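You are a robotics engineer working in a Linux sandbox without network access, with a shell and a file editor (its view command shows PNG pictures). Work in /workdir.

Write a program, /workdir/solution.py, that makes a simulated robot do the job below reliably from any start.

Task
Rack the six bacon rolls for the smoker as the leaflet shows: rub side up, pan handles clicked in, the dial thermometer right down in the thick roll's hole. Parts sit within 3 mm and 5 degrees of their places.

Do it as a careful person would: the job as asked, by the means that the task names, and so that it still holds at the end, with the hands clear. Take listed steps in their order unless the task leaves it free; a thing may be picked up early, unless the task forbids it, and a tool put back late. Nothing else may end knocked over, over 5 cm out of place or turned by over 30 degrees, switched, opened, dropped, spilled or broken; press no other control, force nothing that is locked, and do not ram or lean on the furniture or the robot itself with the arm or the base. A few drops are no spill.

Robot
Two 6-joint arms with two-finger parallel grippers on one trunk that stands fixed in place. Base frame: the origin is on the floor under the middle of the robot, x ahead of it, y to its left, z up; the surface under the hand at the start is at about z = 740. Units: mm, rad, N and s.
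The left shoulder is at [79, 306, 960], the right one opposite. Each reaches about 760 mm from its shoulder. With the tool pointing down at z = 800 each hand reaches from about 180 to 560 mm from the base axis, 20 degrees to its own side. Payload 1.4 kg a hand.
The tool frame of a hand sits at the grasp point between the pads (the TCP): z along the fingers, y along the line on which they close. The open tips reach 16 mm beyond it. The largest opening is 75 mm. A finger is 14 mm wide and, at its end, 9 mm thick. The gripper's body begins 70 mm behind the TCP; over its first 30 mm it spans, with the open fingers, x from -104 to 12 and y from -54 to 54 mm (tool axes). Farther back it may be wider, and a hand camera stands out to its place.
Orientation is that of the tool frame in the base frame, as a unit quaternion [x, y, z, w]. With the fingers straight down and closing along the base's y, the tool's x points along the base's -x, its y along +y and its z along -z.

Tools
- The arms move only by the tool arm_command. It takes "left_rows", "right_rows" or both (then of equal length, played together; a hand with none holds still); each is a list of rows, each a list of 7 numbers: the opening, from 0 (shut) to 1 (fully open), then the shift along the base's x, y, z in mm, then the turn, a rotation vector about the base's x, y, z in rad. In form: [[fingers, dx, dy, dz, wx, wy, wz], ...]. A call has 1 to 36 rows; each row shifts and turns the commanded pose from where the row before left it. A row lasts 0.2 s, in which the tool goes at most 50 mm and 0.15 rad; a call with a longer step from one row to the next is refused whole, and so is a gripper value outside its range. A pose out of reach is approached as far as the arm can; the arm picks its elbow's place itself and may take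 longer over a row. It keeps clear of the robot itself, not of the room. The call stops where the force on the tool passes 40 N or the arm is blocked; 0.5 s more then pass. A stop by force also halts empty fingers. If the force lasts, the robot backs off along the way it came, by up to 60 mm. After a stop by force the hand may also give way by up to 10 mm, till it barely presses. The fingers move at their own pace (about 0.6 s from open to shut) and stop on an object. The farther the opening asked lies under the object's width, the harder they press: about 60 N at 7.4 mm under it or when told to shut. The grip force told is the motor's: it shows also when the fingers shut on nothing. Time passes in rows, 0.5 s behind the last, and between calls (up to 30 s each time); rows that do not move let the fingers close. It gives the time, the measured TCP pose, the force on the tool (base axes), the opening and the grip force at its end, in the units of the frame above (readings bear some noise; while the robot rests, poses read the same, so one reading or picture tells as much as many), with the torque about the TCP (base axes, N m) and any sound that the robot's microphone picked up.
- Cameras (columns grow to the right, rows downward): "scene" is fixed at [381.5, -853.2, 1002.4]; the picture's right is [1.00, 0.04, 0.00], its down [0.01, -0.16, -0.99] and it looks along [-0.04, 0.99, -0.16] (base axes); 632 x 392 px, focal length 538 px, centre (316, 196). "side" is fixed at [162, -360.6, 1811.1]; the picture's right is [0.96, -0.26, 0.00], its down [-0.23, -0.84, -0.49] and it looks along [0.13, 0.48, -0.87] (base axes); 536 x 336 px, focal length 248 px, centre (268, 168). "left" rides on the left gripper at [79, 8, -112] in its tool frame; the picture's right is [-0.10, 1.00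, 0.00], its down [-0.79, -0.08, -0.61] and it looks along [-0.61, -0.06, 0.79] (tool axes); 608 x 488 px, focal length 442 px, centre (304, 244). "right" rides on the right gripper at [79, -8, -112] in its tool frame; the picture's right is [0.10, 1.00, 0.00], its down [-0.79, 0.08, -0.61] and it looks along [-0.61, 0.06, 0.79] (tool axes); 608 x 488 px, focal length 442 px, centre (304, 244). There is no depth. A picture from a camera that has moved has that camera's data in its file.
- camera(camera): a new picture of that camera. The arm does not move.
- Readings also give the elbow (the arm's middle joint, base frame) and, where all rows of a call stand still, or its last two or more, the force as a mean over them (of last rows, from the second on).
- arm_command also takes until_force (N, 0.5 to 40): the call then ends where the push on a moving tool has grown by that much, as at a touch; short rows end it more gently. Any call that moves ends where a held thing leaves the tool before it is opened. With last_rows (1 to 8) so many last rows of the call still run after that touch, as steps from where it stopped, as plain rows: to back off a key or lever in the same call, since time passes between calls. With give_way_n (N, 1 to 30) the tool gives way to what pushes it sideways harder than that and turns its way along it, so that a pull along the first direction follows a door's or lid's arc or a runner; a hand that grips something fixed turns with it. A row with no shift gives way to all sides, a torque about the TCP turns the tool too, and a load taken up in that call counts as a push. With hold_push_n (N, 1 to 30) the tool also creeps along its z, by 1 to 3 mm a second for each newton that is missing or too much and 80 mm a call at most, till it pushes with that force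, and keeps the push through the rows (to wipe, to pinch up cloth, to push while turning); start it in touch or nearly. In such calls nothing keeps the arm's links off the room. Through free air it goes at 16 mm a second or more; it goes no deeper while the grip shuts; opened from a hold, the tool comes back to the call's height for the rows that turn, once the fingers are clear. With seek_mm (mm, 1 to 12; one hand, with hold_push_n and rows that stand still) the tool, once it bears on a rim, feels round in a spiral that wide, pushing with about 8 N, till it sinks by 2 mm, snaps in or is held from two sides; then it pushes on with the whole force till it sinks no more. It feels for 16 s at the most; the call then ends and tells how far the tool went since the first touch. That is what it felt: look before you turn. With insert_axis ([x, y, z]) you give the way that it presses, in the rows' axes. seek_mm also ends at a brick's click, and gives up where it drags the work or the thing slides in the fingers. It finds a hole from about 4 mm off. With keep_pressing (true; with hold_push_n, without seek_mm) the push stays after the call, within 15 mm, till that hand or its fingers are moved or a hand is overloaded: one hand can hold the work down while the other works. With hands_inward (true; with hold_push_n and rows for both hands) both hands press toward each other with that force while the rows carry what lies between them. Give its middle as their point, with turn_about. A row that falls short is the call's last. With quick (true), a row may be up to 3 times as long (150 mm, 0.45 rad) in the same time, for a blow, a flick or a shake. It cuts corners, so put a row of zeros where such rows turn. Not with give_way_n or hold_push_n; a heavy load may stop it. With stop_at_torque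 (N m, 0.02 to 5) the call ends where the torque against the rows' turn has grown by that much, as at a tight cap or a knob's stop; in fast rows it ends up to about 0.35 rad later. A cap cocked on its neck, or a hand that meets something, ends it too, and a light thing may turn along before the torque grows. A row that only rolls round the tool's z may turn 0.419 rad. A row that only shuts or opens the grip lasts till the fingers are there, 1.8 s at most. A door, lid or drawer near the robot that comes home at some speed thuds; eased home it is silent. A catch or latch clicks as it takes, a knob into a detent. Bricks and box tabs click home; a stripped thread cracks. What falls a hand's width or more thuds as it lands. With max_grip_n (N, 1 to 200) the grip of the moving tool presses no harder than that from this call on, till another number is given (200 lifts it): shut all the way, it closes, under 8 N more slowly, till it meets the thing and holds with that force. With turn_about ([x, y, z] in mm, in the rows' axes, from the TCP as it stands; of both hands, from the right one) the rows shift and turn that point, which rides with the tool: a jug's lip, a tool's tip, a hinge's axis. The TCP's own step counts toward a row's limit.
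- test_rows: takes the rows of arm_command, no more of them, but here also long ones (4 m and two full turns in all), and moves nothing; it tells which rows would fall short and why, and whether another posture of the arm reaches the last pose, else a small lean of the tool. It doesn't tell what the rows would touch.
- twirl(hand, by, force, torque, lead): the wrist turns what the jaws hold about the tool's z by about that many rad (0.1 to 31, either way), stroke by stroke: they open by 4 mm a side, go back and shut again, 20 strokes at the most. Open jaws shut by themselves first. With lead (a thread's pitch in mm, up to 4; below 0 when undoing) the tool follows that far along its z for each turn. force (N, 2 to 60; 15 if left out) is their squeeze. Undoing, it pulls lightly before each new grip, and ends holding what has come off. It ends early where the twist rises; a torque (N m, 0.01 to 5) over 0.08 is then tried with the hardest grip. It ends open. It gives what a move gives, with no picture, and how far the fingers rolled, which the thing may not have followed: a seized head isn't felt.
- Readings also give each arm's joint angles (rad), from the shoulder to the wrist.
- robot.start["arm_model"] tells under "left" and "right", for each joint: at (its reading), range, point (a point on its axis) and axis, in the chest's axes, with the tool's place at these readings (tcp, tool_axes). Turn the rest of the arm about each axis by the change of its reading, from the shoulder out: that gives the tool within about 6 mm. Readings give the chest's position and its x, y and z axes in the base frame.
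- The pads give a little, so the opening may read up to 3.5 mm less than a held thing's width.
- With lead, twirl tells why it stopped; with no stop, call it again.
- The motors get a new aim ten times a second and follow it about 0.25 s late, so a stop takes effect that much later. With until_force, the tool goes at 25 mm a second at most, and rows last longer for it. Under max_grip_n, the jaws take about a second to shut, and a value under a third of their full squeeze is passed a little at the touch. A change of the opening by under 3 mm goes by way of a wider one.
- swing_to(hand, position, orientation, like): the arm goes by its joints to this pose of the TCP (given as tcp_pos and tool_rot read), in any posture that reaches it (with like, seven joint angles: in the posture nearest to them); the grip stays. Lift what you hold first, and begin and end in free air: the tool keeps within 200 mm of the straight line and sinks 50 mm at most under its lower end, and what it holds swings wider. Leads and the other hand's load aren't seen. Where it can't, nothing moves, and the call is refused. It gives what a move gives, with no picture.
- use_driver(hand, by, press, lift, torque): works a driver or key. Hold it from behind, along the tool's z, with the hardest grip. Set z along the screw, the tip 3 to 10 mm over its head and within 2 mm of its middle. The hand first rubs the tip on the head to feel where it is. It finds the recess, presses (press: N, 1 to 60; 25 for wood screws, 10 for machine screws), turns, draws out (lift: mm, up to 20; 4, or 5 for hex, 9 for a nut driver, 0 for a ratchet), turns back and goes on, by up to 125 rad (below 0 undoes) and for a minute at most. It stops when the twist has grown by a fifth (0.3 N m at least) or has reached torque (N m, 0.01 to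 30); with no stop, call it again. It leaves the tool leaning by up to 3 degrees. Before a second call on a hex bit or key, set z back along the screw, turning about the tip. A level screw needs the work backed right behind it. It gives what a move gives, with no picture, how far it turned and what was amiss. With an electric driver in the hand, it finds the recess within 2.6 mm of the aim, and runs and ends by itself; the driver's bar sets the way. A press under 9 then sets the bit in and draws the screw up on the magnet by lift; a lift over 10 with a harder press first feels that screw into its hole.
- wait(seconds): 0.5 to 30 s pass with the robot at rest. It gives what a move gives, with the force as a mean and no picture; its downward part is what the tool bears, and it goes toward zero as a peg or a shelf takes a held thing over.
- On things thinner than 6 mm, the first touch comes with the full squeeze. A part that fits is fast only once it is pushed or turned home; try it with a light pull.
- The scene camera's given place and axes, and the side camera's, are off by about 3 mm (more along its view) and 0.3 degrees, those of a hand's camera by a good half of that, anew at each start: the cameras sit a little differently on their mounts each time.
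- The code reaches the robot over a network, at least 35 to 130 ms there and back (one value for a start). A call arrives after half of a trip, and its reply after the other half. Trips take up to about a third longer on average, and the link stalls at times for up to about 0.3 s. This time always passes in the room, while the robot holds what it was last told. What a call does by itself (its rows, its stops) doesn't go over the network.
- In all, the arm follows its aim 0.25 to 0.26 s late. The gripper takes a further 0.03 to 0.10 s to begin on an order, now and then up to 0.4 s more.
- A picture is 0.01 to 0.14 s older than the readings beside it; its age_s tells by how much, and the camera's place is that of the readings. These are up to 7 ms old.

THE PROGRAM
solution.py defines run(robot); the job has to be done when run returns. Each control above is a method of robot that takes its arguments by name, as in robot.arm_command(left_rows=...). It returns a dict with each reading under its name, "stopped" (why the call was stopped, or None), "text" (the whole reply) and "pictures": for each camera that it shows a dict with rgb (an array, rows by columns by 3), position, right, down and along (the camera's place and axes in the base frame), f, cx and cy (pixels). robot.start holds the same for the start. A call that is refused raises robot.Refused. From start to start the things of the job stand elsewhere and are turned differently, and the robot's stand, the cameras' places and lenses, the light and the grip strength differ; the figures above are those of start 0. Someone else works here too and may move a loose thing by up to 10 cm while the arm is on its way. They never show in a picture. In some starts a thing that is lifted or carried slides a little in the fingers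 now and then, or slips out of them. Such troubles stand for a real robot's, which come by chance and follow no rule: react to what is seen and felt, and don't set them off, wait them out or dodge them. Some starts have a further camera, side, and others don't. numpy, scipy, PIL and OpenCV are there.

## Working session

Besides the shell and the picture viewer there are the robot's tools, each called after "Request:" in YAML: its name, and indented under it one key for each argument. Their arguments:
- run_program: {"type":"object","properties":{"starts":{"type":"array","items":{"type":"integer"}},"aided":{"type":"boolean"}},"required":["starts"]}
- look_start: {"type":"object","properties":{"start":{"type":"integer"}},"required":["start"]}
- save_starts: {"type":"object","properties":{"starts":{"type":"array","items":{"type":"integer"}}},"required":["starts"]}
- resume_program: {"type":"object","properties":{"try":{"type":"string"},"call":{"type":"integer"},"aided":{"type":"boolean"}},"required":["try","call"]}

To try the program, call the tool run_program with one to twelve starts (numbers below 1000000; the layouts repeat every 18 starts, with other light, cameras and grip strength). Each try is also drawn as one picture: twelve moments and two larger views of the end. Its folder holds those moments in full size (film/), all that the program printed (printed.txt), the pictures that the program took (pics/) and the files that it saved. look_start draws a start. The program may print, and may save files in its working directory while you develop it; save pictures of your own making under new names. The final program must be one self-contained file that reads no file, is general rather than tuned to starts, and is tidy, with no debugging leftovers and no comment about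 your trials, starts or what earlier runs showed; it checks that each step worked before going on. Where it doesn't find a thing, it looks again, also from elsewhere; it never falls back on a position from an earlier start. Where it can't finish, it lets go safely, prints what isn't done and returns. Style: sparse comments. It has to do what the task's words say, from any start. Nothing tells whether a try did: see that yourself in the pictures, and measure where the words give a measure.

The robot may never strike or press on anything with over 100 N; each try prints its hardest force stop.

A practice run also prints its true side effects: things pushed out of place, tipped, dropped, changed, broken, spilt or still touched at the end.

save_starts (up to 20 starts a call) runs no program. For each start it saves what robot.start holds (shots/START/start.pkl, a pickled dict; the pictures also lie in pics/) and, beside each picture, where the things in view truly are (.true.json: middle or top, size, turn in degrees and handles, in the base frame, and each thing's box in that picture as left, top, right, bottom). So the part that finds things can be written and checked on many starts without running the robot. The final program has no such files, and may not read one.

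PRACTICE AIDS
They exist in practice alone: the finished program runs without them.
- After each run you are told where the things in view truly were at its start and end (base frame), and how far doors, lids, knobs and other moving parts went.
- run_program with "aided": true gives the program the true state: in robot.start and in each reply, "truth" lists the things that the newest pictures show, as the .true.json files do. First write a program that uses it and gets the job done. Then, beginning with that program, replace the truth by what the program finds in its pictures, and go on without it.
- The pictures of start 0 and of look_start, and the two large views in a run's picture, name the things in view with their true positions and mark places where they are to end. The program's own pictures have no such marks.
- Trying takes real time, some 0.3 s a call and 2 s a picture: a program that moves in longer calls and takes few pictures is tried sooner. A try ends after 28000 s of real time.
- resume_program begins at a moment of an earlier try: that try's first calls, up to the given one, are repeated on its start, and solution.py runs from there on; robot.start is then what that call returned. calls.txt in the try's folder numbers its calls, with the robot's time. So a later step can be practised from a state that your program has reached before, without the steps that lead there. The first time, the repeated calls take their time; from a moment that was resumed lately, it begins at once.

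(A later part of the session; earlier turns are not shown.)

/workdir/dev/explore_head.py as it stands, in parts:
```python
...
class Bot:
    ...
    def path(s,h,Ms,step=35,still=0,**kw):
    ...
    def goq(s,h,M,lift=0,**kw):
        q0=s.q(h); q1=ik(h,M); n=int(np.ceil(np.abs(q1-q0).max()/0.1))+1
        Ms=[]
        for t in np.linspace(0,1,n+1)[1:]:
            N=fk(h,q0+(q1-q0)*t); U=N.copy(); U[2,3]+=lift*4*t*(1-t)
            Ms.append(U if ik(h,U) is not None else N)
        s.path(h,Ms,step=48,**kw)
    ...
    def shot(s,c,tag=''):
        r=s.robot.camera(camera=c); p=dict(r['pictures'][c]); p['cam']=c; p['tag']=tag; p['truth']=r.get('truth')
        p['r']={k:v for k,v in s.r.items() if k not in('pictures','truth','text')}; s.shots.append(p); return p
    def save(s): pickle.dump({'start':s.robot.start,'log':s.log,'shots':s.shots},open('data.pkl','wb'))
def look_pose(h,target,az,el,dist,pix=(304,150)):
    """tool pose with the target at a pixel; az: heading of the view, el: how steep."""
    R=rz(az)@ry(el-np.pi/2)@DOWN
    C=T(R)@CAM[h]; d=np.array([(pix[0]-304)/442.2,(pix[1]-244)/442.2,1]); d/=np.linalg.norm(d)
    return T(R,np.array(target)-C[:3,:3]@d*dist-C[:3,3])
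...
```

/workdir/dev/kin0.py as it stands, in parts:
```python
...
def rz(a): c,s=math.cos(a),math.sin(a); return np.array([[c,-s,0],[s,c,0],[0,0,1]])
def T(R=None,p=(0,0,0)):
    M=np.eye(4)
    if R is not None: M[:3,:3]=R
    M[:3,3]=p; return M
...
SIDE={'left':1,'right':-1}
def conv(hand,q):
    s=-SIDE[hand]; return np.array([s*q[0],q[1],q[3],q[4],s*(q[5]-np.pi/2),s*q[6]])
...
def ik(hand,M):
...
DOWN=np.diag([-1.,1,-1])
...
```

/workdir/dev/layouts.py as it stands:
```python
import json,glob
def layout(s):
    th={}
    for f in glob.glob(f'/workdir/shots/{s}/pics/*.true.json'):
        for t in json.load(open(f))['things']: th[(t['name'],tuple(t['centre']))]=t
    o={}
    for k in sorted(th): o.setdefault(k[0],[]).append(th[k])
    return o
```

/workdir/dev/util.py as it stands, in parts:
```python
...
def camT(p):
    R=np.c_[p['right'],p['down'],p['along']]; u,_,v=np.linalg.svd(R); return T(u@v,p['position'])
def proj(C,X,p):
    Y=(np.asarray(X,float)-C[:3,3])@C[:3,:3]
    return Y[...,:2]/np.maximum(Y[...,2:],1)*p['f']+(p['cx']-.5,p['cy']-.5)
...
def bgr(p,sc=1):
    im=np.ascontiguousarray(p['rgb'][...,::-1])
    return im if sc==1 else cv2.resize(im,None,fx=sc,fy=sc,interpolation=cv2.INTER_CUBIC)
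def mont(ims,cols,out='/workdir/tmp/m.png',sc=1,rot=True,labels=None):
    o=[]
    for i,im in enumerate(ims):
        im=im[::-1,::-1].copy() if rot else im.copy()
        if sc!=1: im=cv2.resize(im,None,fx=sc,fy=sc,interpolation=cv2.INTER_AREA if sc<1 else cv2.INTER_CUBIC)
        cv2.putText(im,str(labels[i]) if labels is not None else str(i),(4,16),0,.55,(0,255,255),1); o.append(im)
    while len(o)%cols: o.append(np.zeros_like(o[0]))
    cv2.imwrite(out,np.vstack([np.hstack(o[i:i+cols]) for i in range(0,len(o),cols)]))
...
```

View /workdir/tmp/m.png

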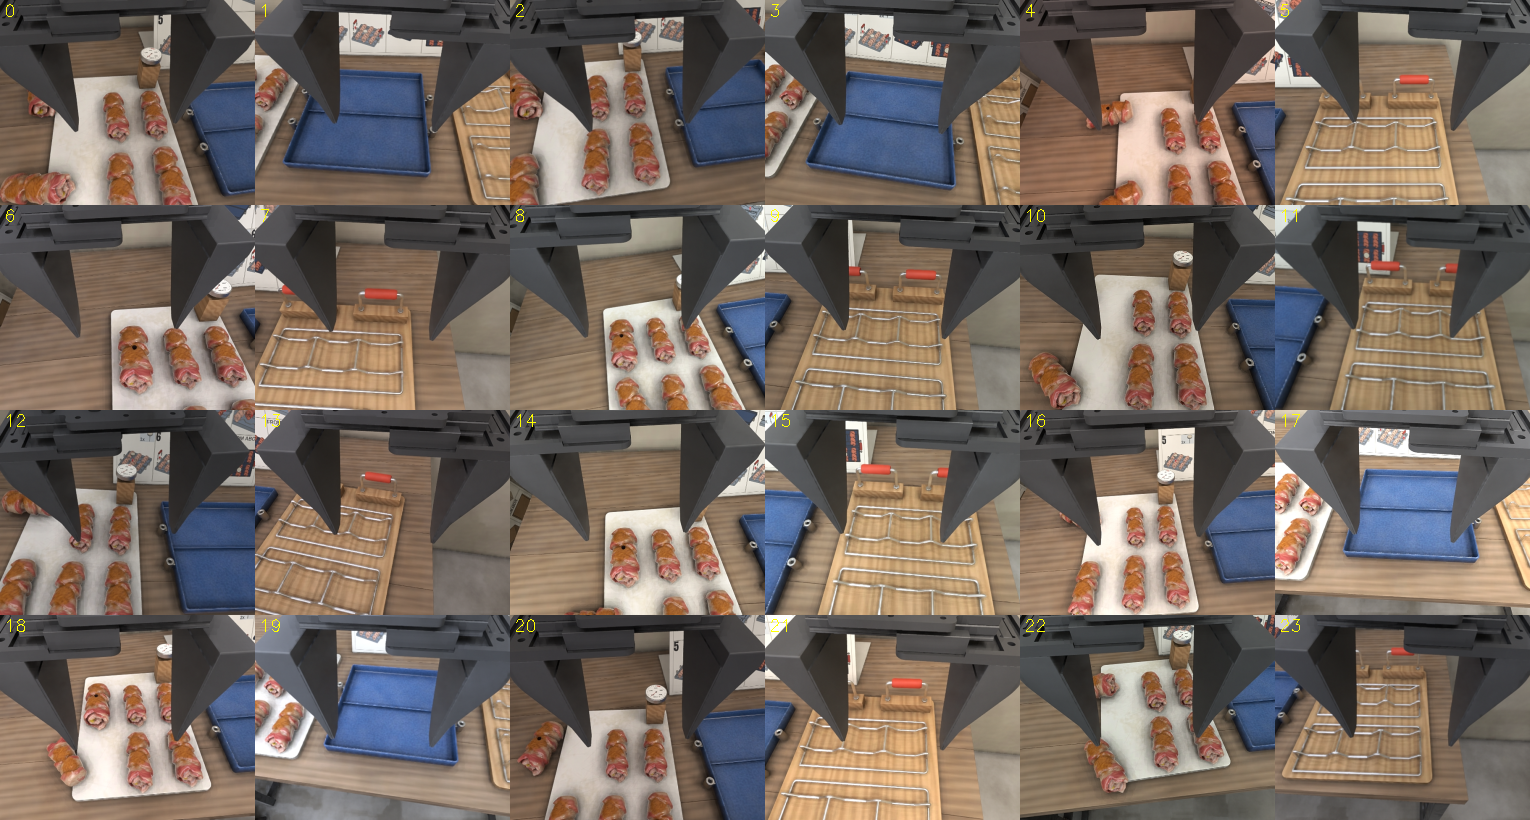

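```bash
cd /workdir; cat > tmp/a.py <<'E'
import sys; sys.path.insert(0,'dev')
from util import *
for run in ('005_start4','006_start3','007_start3'):
  D=pickle.load(open(f'runs/{run}/data.pkl','rb')); st=D['start']
  rd=lambda r,h:T(Rot.from_quat(r[h+'_tool_rot']).as_matrix(),r[h+'_tcp_pos'])
  cmd={h:rd(st,h) for h in SIDE}; out={h:[] for h in SIDE}
  for h,rows,kw,r in D['log']:
    Q=[ik(h,cmd[h])]
    for row in rows:
        cmd[h]=T(Rot.from_rotvec(row[4:]).as_matrix()@cmd[h][:3,:3],cmd[h][:3,3]+row[1:4]); Q.append(ik(h,cmd[h]))
    if r['stopped'] or 'reach' in r['text'] or any(q is None for q in Q): cmd[h]=rd(r,h); out[h].append(None); continue
    if abs(rows[:,1:]).max()==0: continue
    q=conv(h,r[h+'_joint angles']); out[h].append((Q[-1]-q,Q[-1]-Q[max(0,len(Q)-4)]))
  for h in SIDE:
    print(run,h)
    for o in out[h][:14 if run[2]!='6' else 22]:
        print('  ',None if o is None else (np.round(o[0]*1000).astype(int).tolist(),np.round(o[1]*1000).astype(int).tolist()))
E
python tmp/a.py | head -90
```

```text
005_start4 left
   ([2, 10, -7, -2, 5, 6], [140, 47, 151, -201, 2, 146])
   ([3, 0, 9, -2, -2, 2], [-89, 17, -11, -5, 0, -8])
   ([2, 0, 4, -5, 4, 6], [14, -5, 36, -36, 8, 78])
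   ([0, -1, 0, 0, 0, -2], [-8, 10, 3, -8, -1, -90])
   ([-3, 4, 0, -6, -7, -1], [2, -39, 100, -98, -2, 88])
   ([-7, 1, -3, 5, -4, -2], [84, -4, -13, 52, -5, 6])
   ([-4, 5, -2, -1, -4, -1], [-3, 5, 30, -38, -6, 84])
   ([-3, 0, 1, -2, -3, 4], [-4, 0, 32, -40, -2, 83])
   ([-2, 0, 5, -4, 0, -5], [3, 0, 6, -3, 6, -95])
   ([-6, 7, -6, 1, 3, -10], [1, 0, 33, -39, 4, -87])
   ([-2, -7, 15, -8, -5, 3], [5, 39, -20, -16, -6, 92])
   ([-5, -8, 24, -19, -3, -6], [-42, 25, -44, 9, 3, -41])
   ([-1, 2, -1, -5, -6, -8], [-2, -44, 98, -92, -4, -2])
   ([1, 4, -3, 3, 0, 4], [9, 26, -28, 29, 28, 86])
005_start4 right
   ([0, 2, -1, 1, -3, -1], [1, 4, -4, 0, 0, 1])
   ([0, 1, 1, 1, -3, -1], [1, 4, -4, 0, 0, 1])
   ([1, 5, -3, 2, -3, 0], [1, 4, -4, 1, 0, 1])
   ([1, 2, 0, 2, -3, 0], [1, 4, -4, 1, 0, 1])
   ([0, 5, -1, -1, -3, 1], [1, 4, -4, 1, 0, 1])
   ([0, 5, -5, 3, -3, 1], [0, 0, -4, 4, 0, 0])
   ([-1, 3, -2, 0, -3, -1], [0, 0, -4, 4, 0, 0])
   ([0, 1, 0, 0, -3, 1], [0, 0, -4, 4, 0, 0])
   ([0, 1, -4, 4, -3, 1], [0, 0, -4, 4, 0, 0])
   ([0, 1, 0, 1, -3, 1], [0, 0, -4, 4, 0, 0])
   ([2, 1, 4, -3, -3, 1], [0, 0, 4, -4, 0, 0])
   ([2, 1, 3, -5, -3, 1], [0, 0, 4, -4, 0, 0])
   ([2, 1, 2, -7, -3, 1], [0, 0, 4, -4, 0, 0])
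   ([2, 1, 2, -4, -3, 1], [0, 0, 4, -4, 0, 0])
006_start3 left
   ([3, 0, 2, 0, 0, -3], [-86, 6, 17, -24, 0, -11])
   ([3, 2, 3, 0, 1, 9], [19, -2, 69, -79, 18, 83])
   ([-2, -3, 3, -4, 0, 3], [-16, 7, 22, -28, -12, -90])
   ([0, -2, 4, -5, 1, -2], [1, 34, 13, -36, 3, -74])
   ([0, -4, 10, -10, 0, 0], [-1, 11, 35, -46, 0, -77])
   ([1, -1, 2, -5, 0, 4], [23, -1, 28, -30, 15, 95])
   ([1, 1, 5, -8, -3, -4], [-17, 1, 37, -61, -26, -89])
   ([2, -2, 5, -8, -1, -2], [-9, 45, -12, -9, -19, -86])
   ([0, 2, -1, -2, 0, 0], [9, 23, 18, -32, 4, -88])
   ([1, 0, 2, -6, 2, 3], [-69, 76, -43, -33, 1, 281])
   ([-2, -3, -1, 1, -3, 1], [0, -121, -171, 290, 2, 1])
   ([5, -5, 4, 1, 5, 7], [255, -89, 57, 32, -1, -107])
   ([2, -7, 10, -4, 7, 6], [8, -3, 8, -5, 6, 8])
   ([2, 2, -5, 3, -1, 5], [-203, 119, 124, -246, 0, -167])
   ([0, -1, 1, 2, 0, -2], [0, 144, 65, -205, -6, 0])
   ([4, -1, 0, 4, 0, 2], [-2, -114, -103, 217, -1, -8])
   ([1, 0, 1, 4, 0, -4], [-178, 139, -204, 66, 3, -211])
   ([-1, 8, -6, 5, -3, -2], [-1, 99, 71, -169, -2, -1])
   None
   ([2, 7, -15, 14, 0, 2], [0, -78, -108, 181, 1, 1])
   ([-5, 1, 8, -6, -1, 5], [249, -29, 126, -96, -1, 264])
   ([0, -1, 9, -7, 3, 4], [-1, 119, 83, -206, 3, 3])
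006_start3 right
   ([-1, -3, 1, -3, -5, 1], [-119, -33, 71, -41, -9, -123])
   ([1, -3, 9, -8, 2, 5], [90, 25, -9, -16, 0, 9])
   ([-1, 3, -4, 1, -4, -1], [-15, -11, 83, -87, -15, -79])
   ([0, 8, -8, 6, 3, 8], [14, 10, 16, -22, 12, 87])
   ([1, 5, -1, -3, -3, 7], [-4, 32, 10, -29, -5, 72])
   ([-2, -2, 9, -9, -5, 4], [2, 6, 40, -47, 0, 76])
   ([-4, 4, -4, 1, -5, -7], [-18, -9, 42, -41, -14, -94])
   ([1, -1, -2, 2, 3, 3], [17, 7, 29, -51, 31, 86])
   ([-1, 2, 0, 0, 2, 8], [3, 42, -19, 4, 11, 81])
   ([0, 0, 3, -6, -5, 6], [-7, 17, 18, -28, -5, 81])
   ([2, 3, -2, 0, 0, 1], [50, 84, -74, -10, 1, -283])
   ([3, 4, -7, 4, 3, 0], [1, -79, -207, 284, 0, -8])
   ([3, -7, 5, 2, -1, 11], [-264, -144, 153, -9, 0, 72])
   ([1, -4, 9, -9, 3, 12], [55, 45, -32, -12, 4, 95])
   ([5, 4, -11, 8, 4, 6], [35, -30, 114, -92, 63, -41])
   ([2, 0, -7, 4, -4, 3], [-15, -17, 72, -87, -26, -89])
   ([1, -2, 2, -4, -4, 3], [-19, -8, 71, -90, -43, -88])
   ([-3, 5, -9, 8, -10, 1], [-22, 41, -18, 1, -44, -79])
   ([3, 11, -22, 11, -1, 7], [15, 47, -65, 48, 25, -36])
   ([0, 15, -30, 13, -1, 2], [37, 4, 81, -71, 69, -50])
   ([3, -2, -1, 2, -1, 15], [-10, -13, 35, -23, -3, 96])
   ([8, -2, 3, -5, 5, 8], [46, -5, 73, -90, 70, -45])
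007_start3 left
007_start3 right
   ([-1, 5, -7, 3, 3, 3], [56, 79, -57, -59, 12, 53])
   ([1, 0, -1, -3, 6, 1], [4, -23, 59, -68, 13, 0])
   ([0, 4, -5, 4, -2, 3], [-3, 25, -66, 76, -13, 2])
   ([0, 1, -7, 1, 1, 0], [8, -29, 72, -82, 17, 1])
   ([1, 5, -9, 7, -1, 6], [16, 39, -79, 63, -1, 19])
   ([1, 1, 6, -10, -2, 2], [-48, -75, 56, -51, 0, -55])
   ([0, -11, 28, -15, 5, 4], [30, 41, -71, 36, 18, 24])
```

```bash
cd /workdir; cat > tmp/a.py <<'E'
import sys; sys.path.insert(0,'dev')
from util import *
from layouts import layout
o=[]
for run,s in (('005_start4',4),('006_start3',3),('007_start3',3)):
    S=pickle.load(open(f'runs/{run}/data.pkl','rb'))['shots']; c=np.array(layout(s)['dial meat thermometer'][0]['centre'])+(0,0,35)
    for i,p in enumerate(S):
        C=camT(p); uv=proj(C,c,p); d=np.linalg.norm(C[:3,3]-c); m=np.load(f"tmp/mask_{p['cam']}.npy")
        if (C[:3,2]@(c-C[:3,3]))>0 and 40<uv[0]<570 and 30<uv[1]<400 and not m[int(uv[1]),int(uv[0])]: o.append((d,run,i,p,uv))
for s in (15,33,51):
    st=pickle.load(open(f'shots/{s}/start.pkl','rb'))
    for h in ('left','scene'):
        p=st['pictures'][h]; c=np.array((552,178,765)); C=camT(p); o.append((-np.linalg.norm(C[:3,3]-c),s,h,p,proj(C,c,p)))
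o.sort(key=lambda t:t[0]); ims=[]; lab=[]
for d,run,i,p,uv in o[:12]:
    r=int(60*p['f']/abs(d)); ims.append(cv2.resize(cv2.getRectSubPix(bgr(p),(2*r,2*r),tuple(map(float,uv))),(250,250),interpolation=cv2.INTER_CUBIC)); lab.append(f'{run} {i} {d:.0f}')
mont(ims,6,labels=lab)
E
python tmp/a.py; ls runs/003_start0 runs/003_start0/pics | head -40
```

```text
runs/003_start0:
calls.txt
film
film.png
pics
printed.txt
solution.py

runs/003_start0/pics:
000_left.json
000_left.png
000_right.json
000_right.png
000_scene.json
000_scene.png
000_side.json
000_side.png
002_right.json
002_right.png
004_right.json
004_right.png
006_right.json
006_right.png
009_right.json
009_right.png
011_right.json
011_right.png
013_right.json
013_right.pngTraceback (most recent call last):
  File "/workdir/tmp/a.py", line 8, in <module>
    C=camT(p); uv=proj(C,c,p); d=np.linalg.norm(C[:3,3]-c); m=np.load(f"tmp/mask_{p['cam']}.npy")
                                                              ~~~~~~~^^^^^^^^^^^^^^^^^^^^^^^^^^^^
    fid = stack.enter_context(open(os.fspath(file), "rb"))
                              ~~~~^^^^^^^^^^^^^^^^^^^^^^^
FileNotFoundError: [Errno 2] No such file or directory: 'tmp/mask_scene.npy'
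```

View /workdir/tmp/m.png

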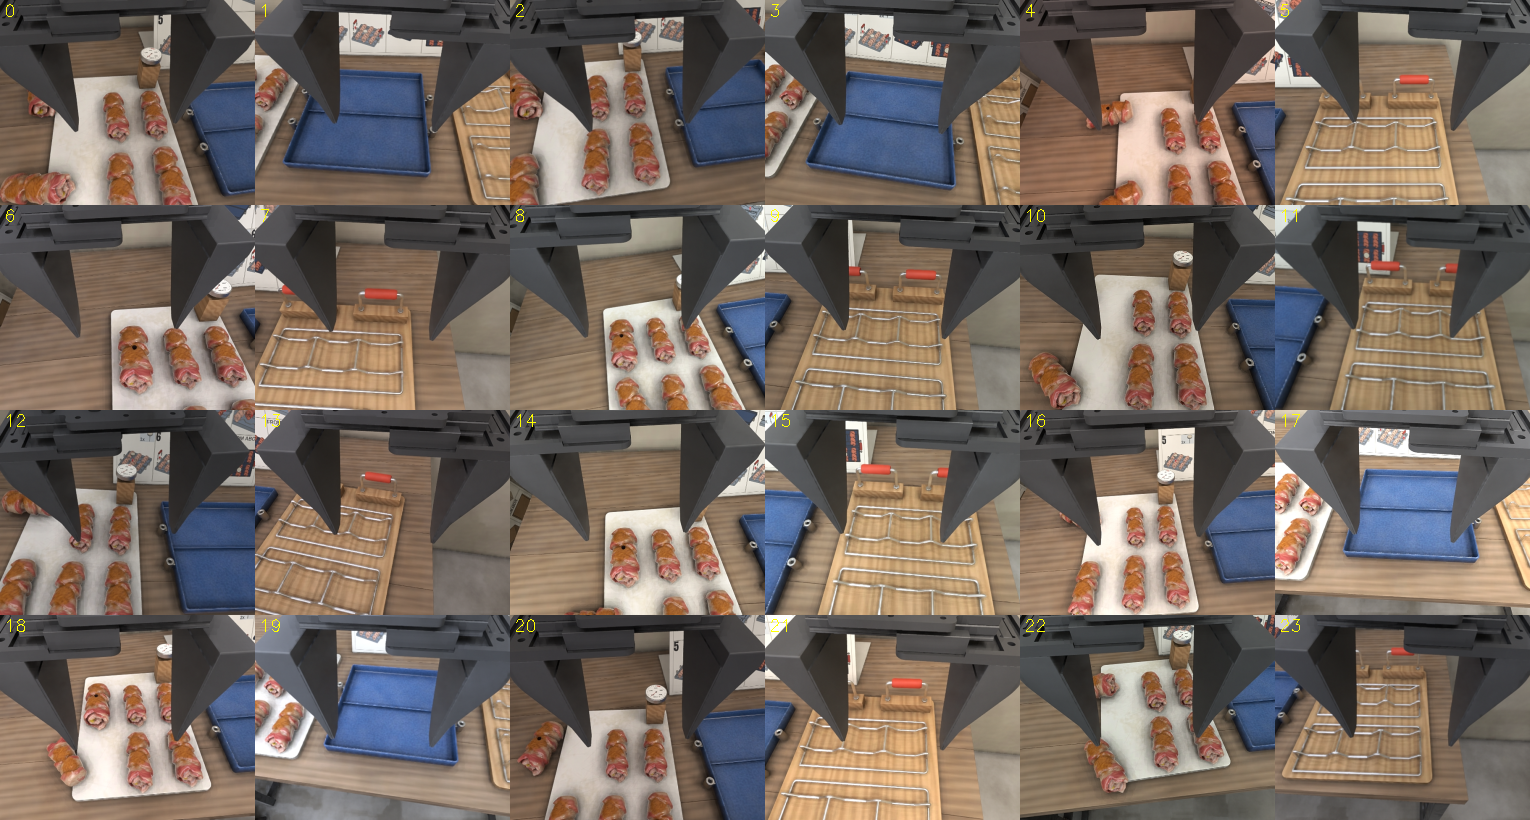

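```bash
cd /workdir; cat > tmp/x.py <<'E'
def run(robot):
    b=Bot(robot); r=np.radians
    pan=None
    def look(h,t,az,el,d,tag):
        M=look_pose(h,t,r(az),r(el),d); q=ik(h,M)
        if q is None or q[2]<.45: print('skip',tag,az,el); return
        b.goq(h,M,lift=40,still=1); return b.shot(h,tag)
    b.goq('right',T(rz(-.6)@DOWN,(260,-430,1000)))
    p=look('left',(450,150,750),-20,75,380,'all')
    tr={t['name']:t for t in p['truth']}; pan=np.array(tr['blue drip pan']['centre']); t=tr['dial meat thermometer']; c=np.array(t['centre']); lying=t['tilt']>30
    if not lying: c=c+(0,0,35)
    for az,el in ((-60,70),(-20,70),(-90,80)): look('left',pan,az,el,330,'pan')
    for az,el,d in ((0,80,190),(0,60,190),(-50,70,190),(-90,75,190),(40,70,190),(80,80,200),(-20,50,200)): look('left',c,az,el,d,'th')
    look('left',pan+(270,-100,100),-30,35,330,'leaf')
    b.save()
E
cat dev/kin0.py dev/explore_head.py tmp/x.py > solution.py
```

```text
(no output)
```

Request:
run_program:
  starts: [15,13]
  aided: true

```text
start 15: the program ran to its end; ended at 41 s after 25 calls; force stops 1, the hardest at 41 N; side effects: none; picture: runs/008_start15/film.png
truly, at the start (base frame, mm): blue drip pan middle [415.0, -8.0, 755.0], turned -90.0 degrees; wire cradle rack middle [320.0, -324.0, 763.0], turned -91.0 degrees; wire cradle rack middle [458.0, -328.0, 763.0], turned -91.0 degrees; slim bacon roll middle [361.0, 416.0, 768.0], turned 19.0 degrees; slim bacon roll middle [316.0, 317.0, 768.0], turned -98.0 degrees; slim bacon roll middle [312.0, 235.0, 768.0], turned -94.0 degrees; slim bacon roll middle [446.0, 224.0, 768.0], turned -97.0 degrees; slim bacon roll middle [454.0, 302.0, 768.0], turned -92.0 degrees; thick bacon roll middle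 [502.0, 415.0, 773.0], turned 132.0 degrees; dial meat thermometer middle [552.0, 178.0, 765.0], turned 86.0 degrees; red pan handle middle [556.0, -255.0, 795.0], turned -1.0 degrees; red pan handle middle [552.0, -405.0, 795.0], turned -1.0 degrees; rack board middle [418.0, -327.0, 758.0], turned -91.0 degrees; white meat board middle [418.0, 308.0, 780.0], turned -95.0 degrees
truly, at the end (base frame, mm): blue drip pan middle [350.0, 30.0, 755.0], turned -90.0 degrees; wire cradle rack middle [320.0, -324.0, 763.0], turned -91.0 degrees; wire cradle rack middle [458.0, -328.0, 763.0], turned -91.0 degrees; slim bacon roll middle [370.0, 415.0, 768.0], turned 22.0 degrees; slim bacon roll middle [330.0, 313.0, 768.0], turned -95.0 degrees; slim bacon roll middle [326.0, 232.0, 768.0], turned -91.0 degrees; slim bacon roll middle [460.0, 226.0, 768.0], turned -94.0 degrees; slim bacon roll middle [468.0, 305.0, 768.0], turned -89.0 degrees; thick bacon roll middle [510.0, 420.0, 773.0], turned 135.0 degrees; dial meat thermometer middle [594.0, 161.0, 780.0], turned 55.0 degrees; red pan handle middle [556.0, -255.0, 795.0], turned -1.0 degrees; red pan handle middle [552.0, -405.0, 795.0], turned -1.0 degrees; leaflet middle [714.0, 82.0, 873.0], turned -93.0 degrees; rack board middle [418.0, -327.0, 758.0], turned -91.0 degrees; white meat board middle [432.0, 309.0, 780.0], turned -92.0 degrees
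truly, parts that move: brown takeout box left front ear turns from 90 (shut) to 0 (open) degrees: -0 at the start, -0 to -0 on the way, -0 at the end
right err [-0.1 -0.6  0.5] [-0.3  0.1  0.3] F [-0.3, 0.9, 0.1] 75.2 0.0
left err [-0.5 -2.4 -0.1] [-0.1 -0.   0.4] F [0.1, -0.3, 0.2] 75.0 0.1
left err [1.5 2.5 1.4] [-0.1 -0.2 -0.2] F [0.1, 0.1, 0.8] 75.0 0.0
left err [-1.1 -0.1 -1. ] [-0.2  0.4 -0.3] F [0.3, -0.9, 1.0] 75.0 0.0
left err [0.9 0.4 0.3] [ 0.3 -0.5  0.1] F [-1.8, 1.1, -0.8] 75.0 0.0
left err [-4.1 -5.2 10.8] [-0.8 -0.4 -0.3] F [0.5, -3.9, 19.8] 74.4 0.1
    ['stops so far: 1, the hardest at 41 N', 'stopped in row 10 (left hand): the force on the tool passed its limit at 41 N (the readings are from after the stop); the commanded pose is now the measured one']
left err [12.2  5.2 17.4] [ 2.8 -2.9  0.9] F [-6.2, -2.1, 9.5] 74.9 0.1
    ['stops so far: 1, the hardest at 41 N']
left err [-5.9  3.3 10.5] [2.2 1.7 1.3] F [-8.0, -0.8, 28.6] 74.4 0.2
    ['stops so far: 1, the hardest at 41 N']
left err [  3.9  -2.6 -16.5] [-1.3  0.7 -1.2] F [-2.0, -0.2, -0.5] 74.9 0.1
    ['stops so far: 1, the hardest at 41 N']
left err [-0.  -0.6 -1.4] [ 0.2 -0.1 -0.3] F [3.5, -1.1, 0.2] 74.9 0.0
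    ['stops so far: 1, the hardest at 41 N']
left err [0.8 1.5 1.4] [ 0.3  0.  -0.1] F [-3.2, 0.9, 0.3] 74.9 0.0
    ['stops so far: 1, the hardest at 41 N']
left err [13.5 -8.5 15.8] [-1.5 -3.9  0.1] F [-8.1, -2.0, 16.6] 74.3 0.1
    ['stops so far: 1, the hardest at 41 N']
left err [-14.5   7.4 -17.7] [ 2.4  4.  -0.2] F [-1.1, 0.6, -0.1] 75.3 0.0

start 13: the program ran to its end; ended at 34 s after 21 calls; force stops 0; side effects: none; picture: runs/008_start13/film.png
truly, at the start (base frame, mm): blue drip pan middle [415.0, -58.0, 755.0], turned -90.0 degrees; wire cradle rack middle [323.0, -377.0, 763.0], turned -89.0 degrees; wire cradle rack middle [461.0, -375.0, 763.0], turned -89.0 degrees; slim bacon roll middle [345.0, 360.0, 768.0], turned -34.0 degrees; slim bacon roll middle [322.0, 266.0, 768.0], turned -94.0 degrees; slim bacon roll middle [324.0, 184.0, 768.0], turned -90.0 degrees; slim bacon roll middle [458.0, 183.0, 768.0], turned -93.0 degrees; slim bacon roll middle [461.0, 262.0, 768.0], turned -88.0 degrees; thick bacon roll middle [488.0, 369.0, 773.0], turned -101.0 degrees; dial meat thermometer middle [558.0, 174.0, 798.0], turned -91.0 degrees; red pan handle middle [556.0, -299.0, 795.0], turned 1.0 degrees; red pan handle middle [558.0, -449.0, 795.0], turned 1.0 degrees; white meat board middle [424.0, 265.0, 780.0], turned -91.0 degrees; rack board middle [421.0, -376.0, 758.0], turned -89.0 degrees
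truly, at the end (base frame, mm): blue drip pan middle [415.0, -58.0, 755.0], turned -90.0 degrees; wire cradle rack middle [323.0, -377.0, 763.0], turned -89.0 degrees; wire cradle rack middle [461.0, -375.0, 763.0], turned -89.0 degrees; slim bacon roll middle [345.0, 360.0, 768.0], turned -34.0 degrees; slim bacon roll middle [322.0, 266.0, 768.0], turned -94.0 degrees; slim bacon roll middle [324.0, 184.0, 768.0], turned -90.0 degrees; slim bacon roll middle [458.0, 183.0, 768.0], turned -93.0 degrees; slim bacon roll middle [461.0, 262.0, 768.0], turned -88.0 degrees; thick bacon roll middle [488.0, 369.0, 773.0], turned -101.0 degrees; dial meat thermometer middle [558.0, 174.0, 798.0], turned -91.0 degrees; red pan handle middle [556.0, -299.0, 795.0], turned 1.0 degrees; red pan handle middle [558.0, -449.0, 795.0], turned 1.0 degrees; leaflet middle [709.0, -42.0, 873.0], turned -90.0 degrees; rack board middle [421.0, -376.0, 758.0], turned -89.0 degrees; white meat board middle [424.0, 265.0, 780.0], turned -91.0 degrees
truly, parts that move: brown takeout box left inner wall turns from 90 (shut) to 0 (open) degrees: 0 at the start, 0 to 0 on the way, 0 at the end
right err [-0.4 -0.  -0.7] [-0.1  0.   0.4] F [1.0, -1.8, -0.1] 74.9 0.1
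left err [-0.3 -1.5  0.5] [-0.2  0.3  0.5] F [1.0, -0.7, 0.5] 75.1 0.0
left err [-2.4  1.3  0.3] [-0.  -0.5 -0.1] F [0.4, -0.2, 0.1] 75.1 0.1
left err [ 4.5 -0.1 -0.8] [-0.2  0.  -0.6] F [-0.7, 0.3, 0.4] 75.1 0.1
left err [-1.2  1.2  1.1] [ 0.3 -0.2  0.7] F [-0.9, 0.9, -0.3] 75.1 0.0
left err [-2.1 -0.  -0.4] [-0.2 -0.2 -0.5] F [-1.7, -0.3, 0.1] 75.1 0.1
left err [ 2.1 -2.6 -1. ] [0.1 0.2 0.1] F [1.3, -0.6, 1.7] 75.1 0.0
left err [0.7 1.9 0.6] [-0.  -0.5 -0.1] F [-1.9, -0.3, 0.8] 75.1 0.0
skip th -90 75
left err [-0.4  1.2  0.2] [-0.5 -0.  -0.2] F [-3.7, 1.7, -0.4] 75.1 0.1
skip th 80 80
left err [-0.1 -1.8 -1.3] [ 0.2 -0.4  0.5] F [0.9, -0.3, -0.1] 75.1 0.0
left err [-1.9  0.2 -0.5] [ 0.   0.2 -0.3] F [-1.3, 1.0, -0.1] 75.1 0.1
```

```bash
cd /workdir; cat > tmp/a.py <<'E'
import sys; sys.path.insert(0,'dev')
from util import *
ims=[]
for run in ('008_start13','008_start15'):
    S=pickle.load(open(f'runs/{run}/data.pkl','rb'))['shots']
    for i,p in enumerate(S):
        if p['tag']=='th' or (p['tag']=='all' and '15' in run):
            t=[t for t in p['truth'] if 'therm' in t['name']]
            if not t: continue
            c=np.array(t[0]['centre'])+(0,0,25*('13' in run)); C=camT(p); uv=proj(C,c,p); r=int(65*442/np.linalg.norm(C[:3,3]-c))
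            ims.append(cv2.resize(cv2.getRectSubPix(bgr(p),(2*r,2*r),tuple(map(float,uv))),(300,300),interpolation=cv2.INTER_CUBIC))
    if '13' in run: leaf=bgr(S[-1])
mont(ims[:10],5)
m=cv2.imread('tmp/m.png'); l=cv2.resize(leaf[::-1,::-1][100:],None,fx=1.5,fy=1.5,interpolation=cv2.INTER_CUBIC); c=np.zeros((l.shape[0],m.shape[1],3),np.uint8); c[:,:l.shape[1]]=l; cv2.imwrite('tmp/m.png',np.vstack([m,c]))
E
python tmp/a.py
```

```text
(no output)
```

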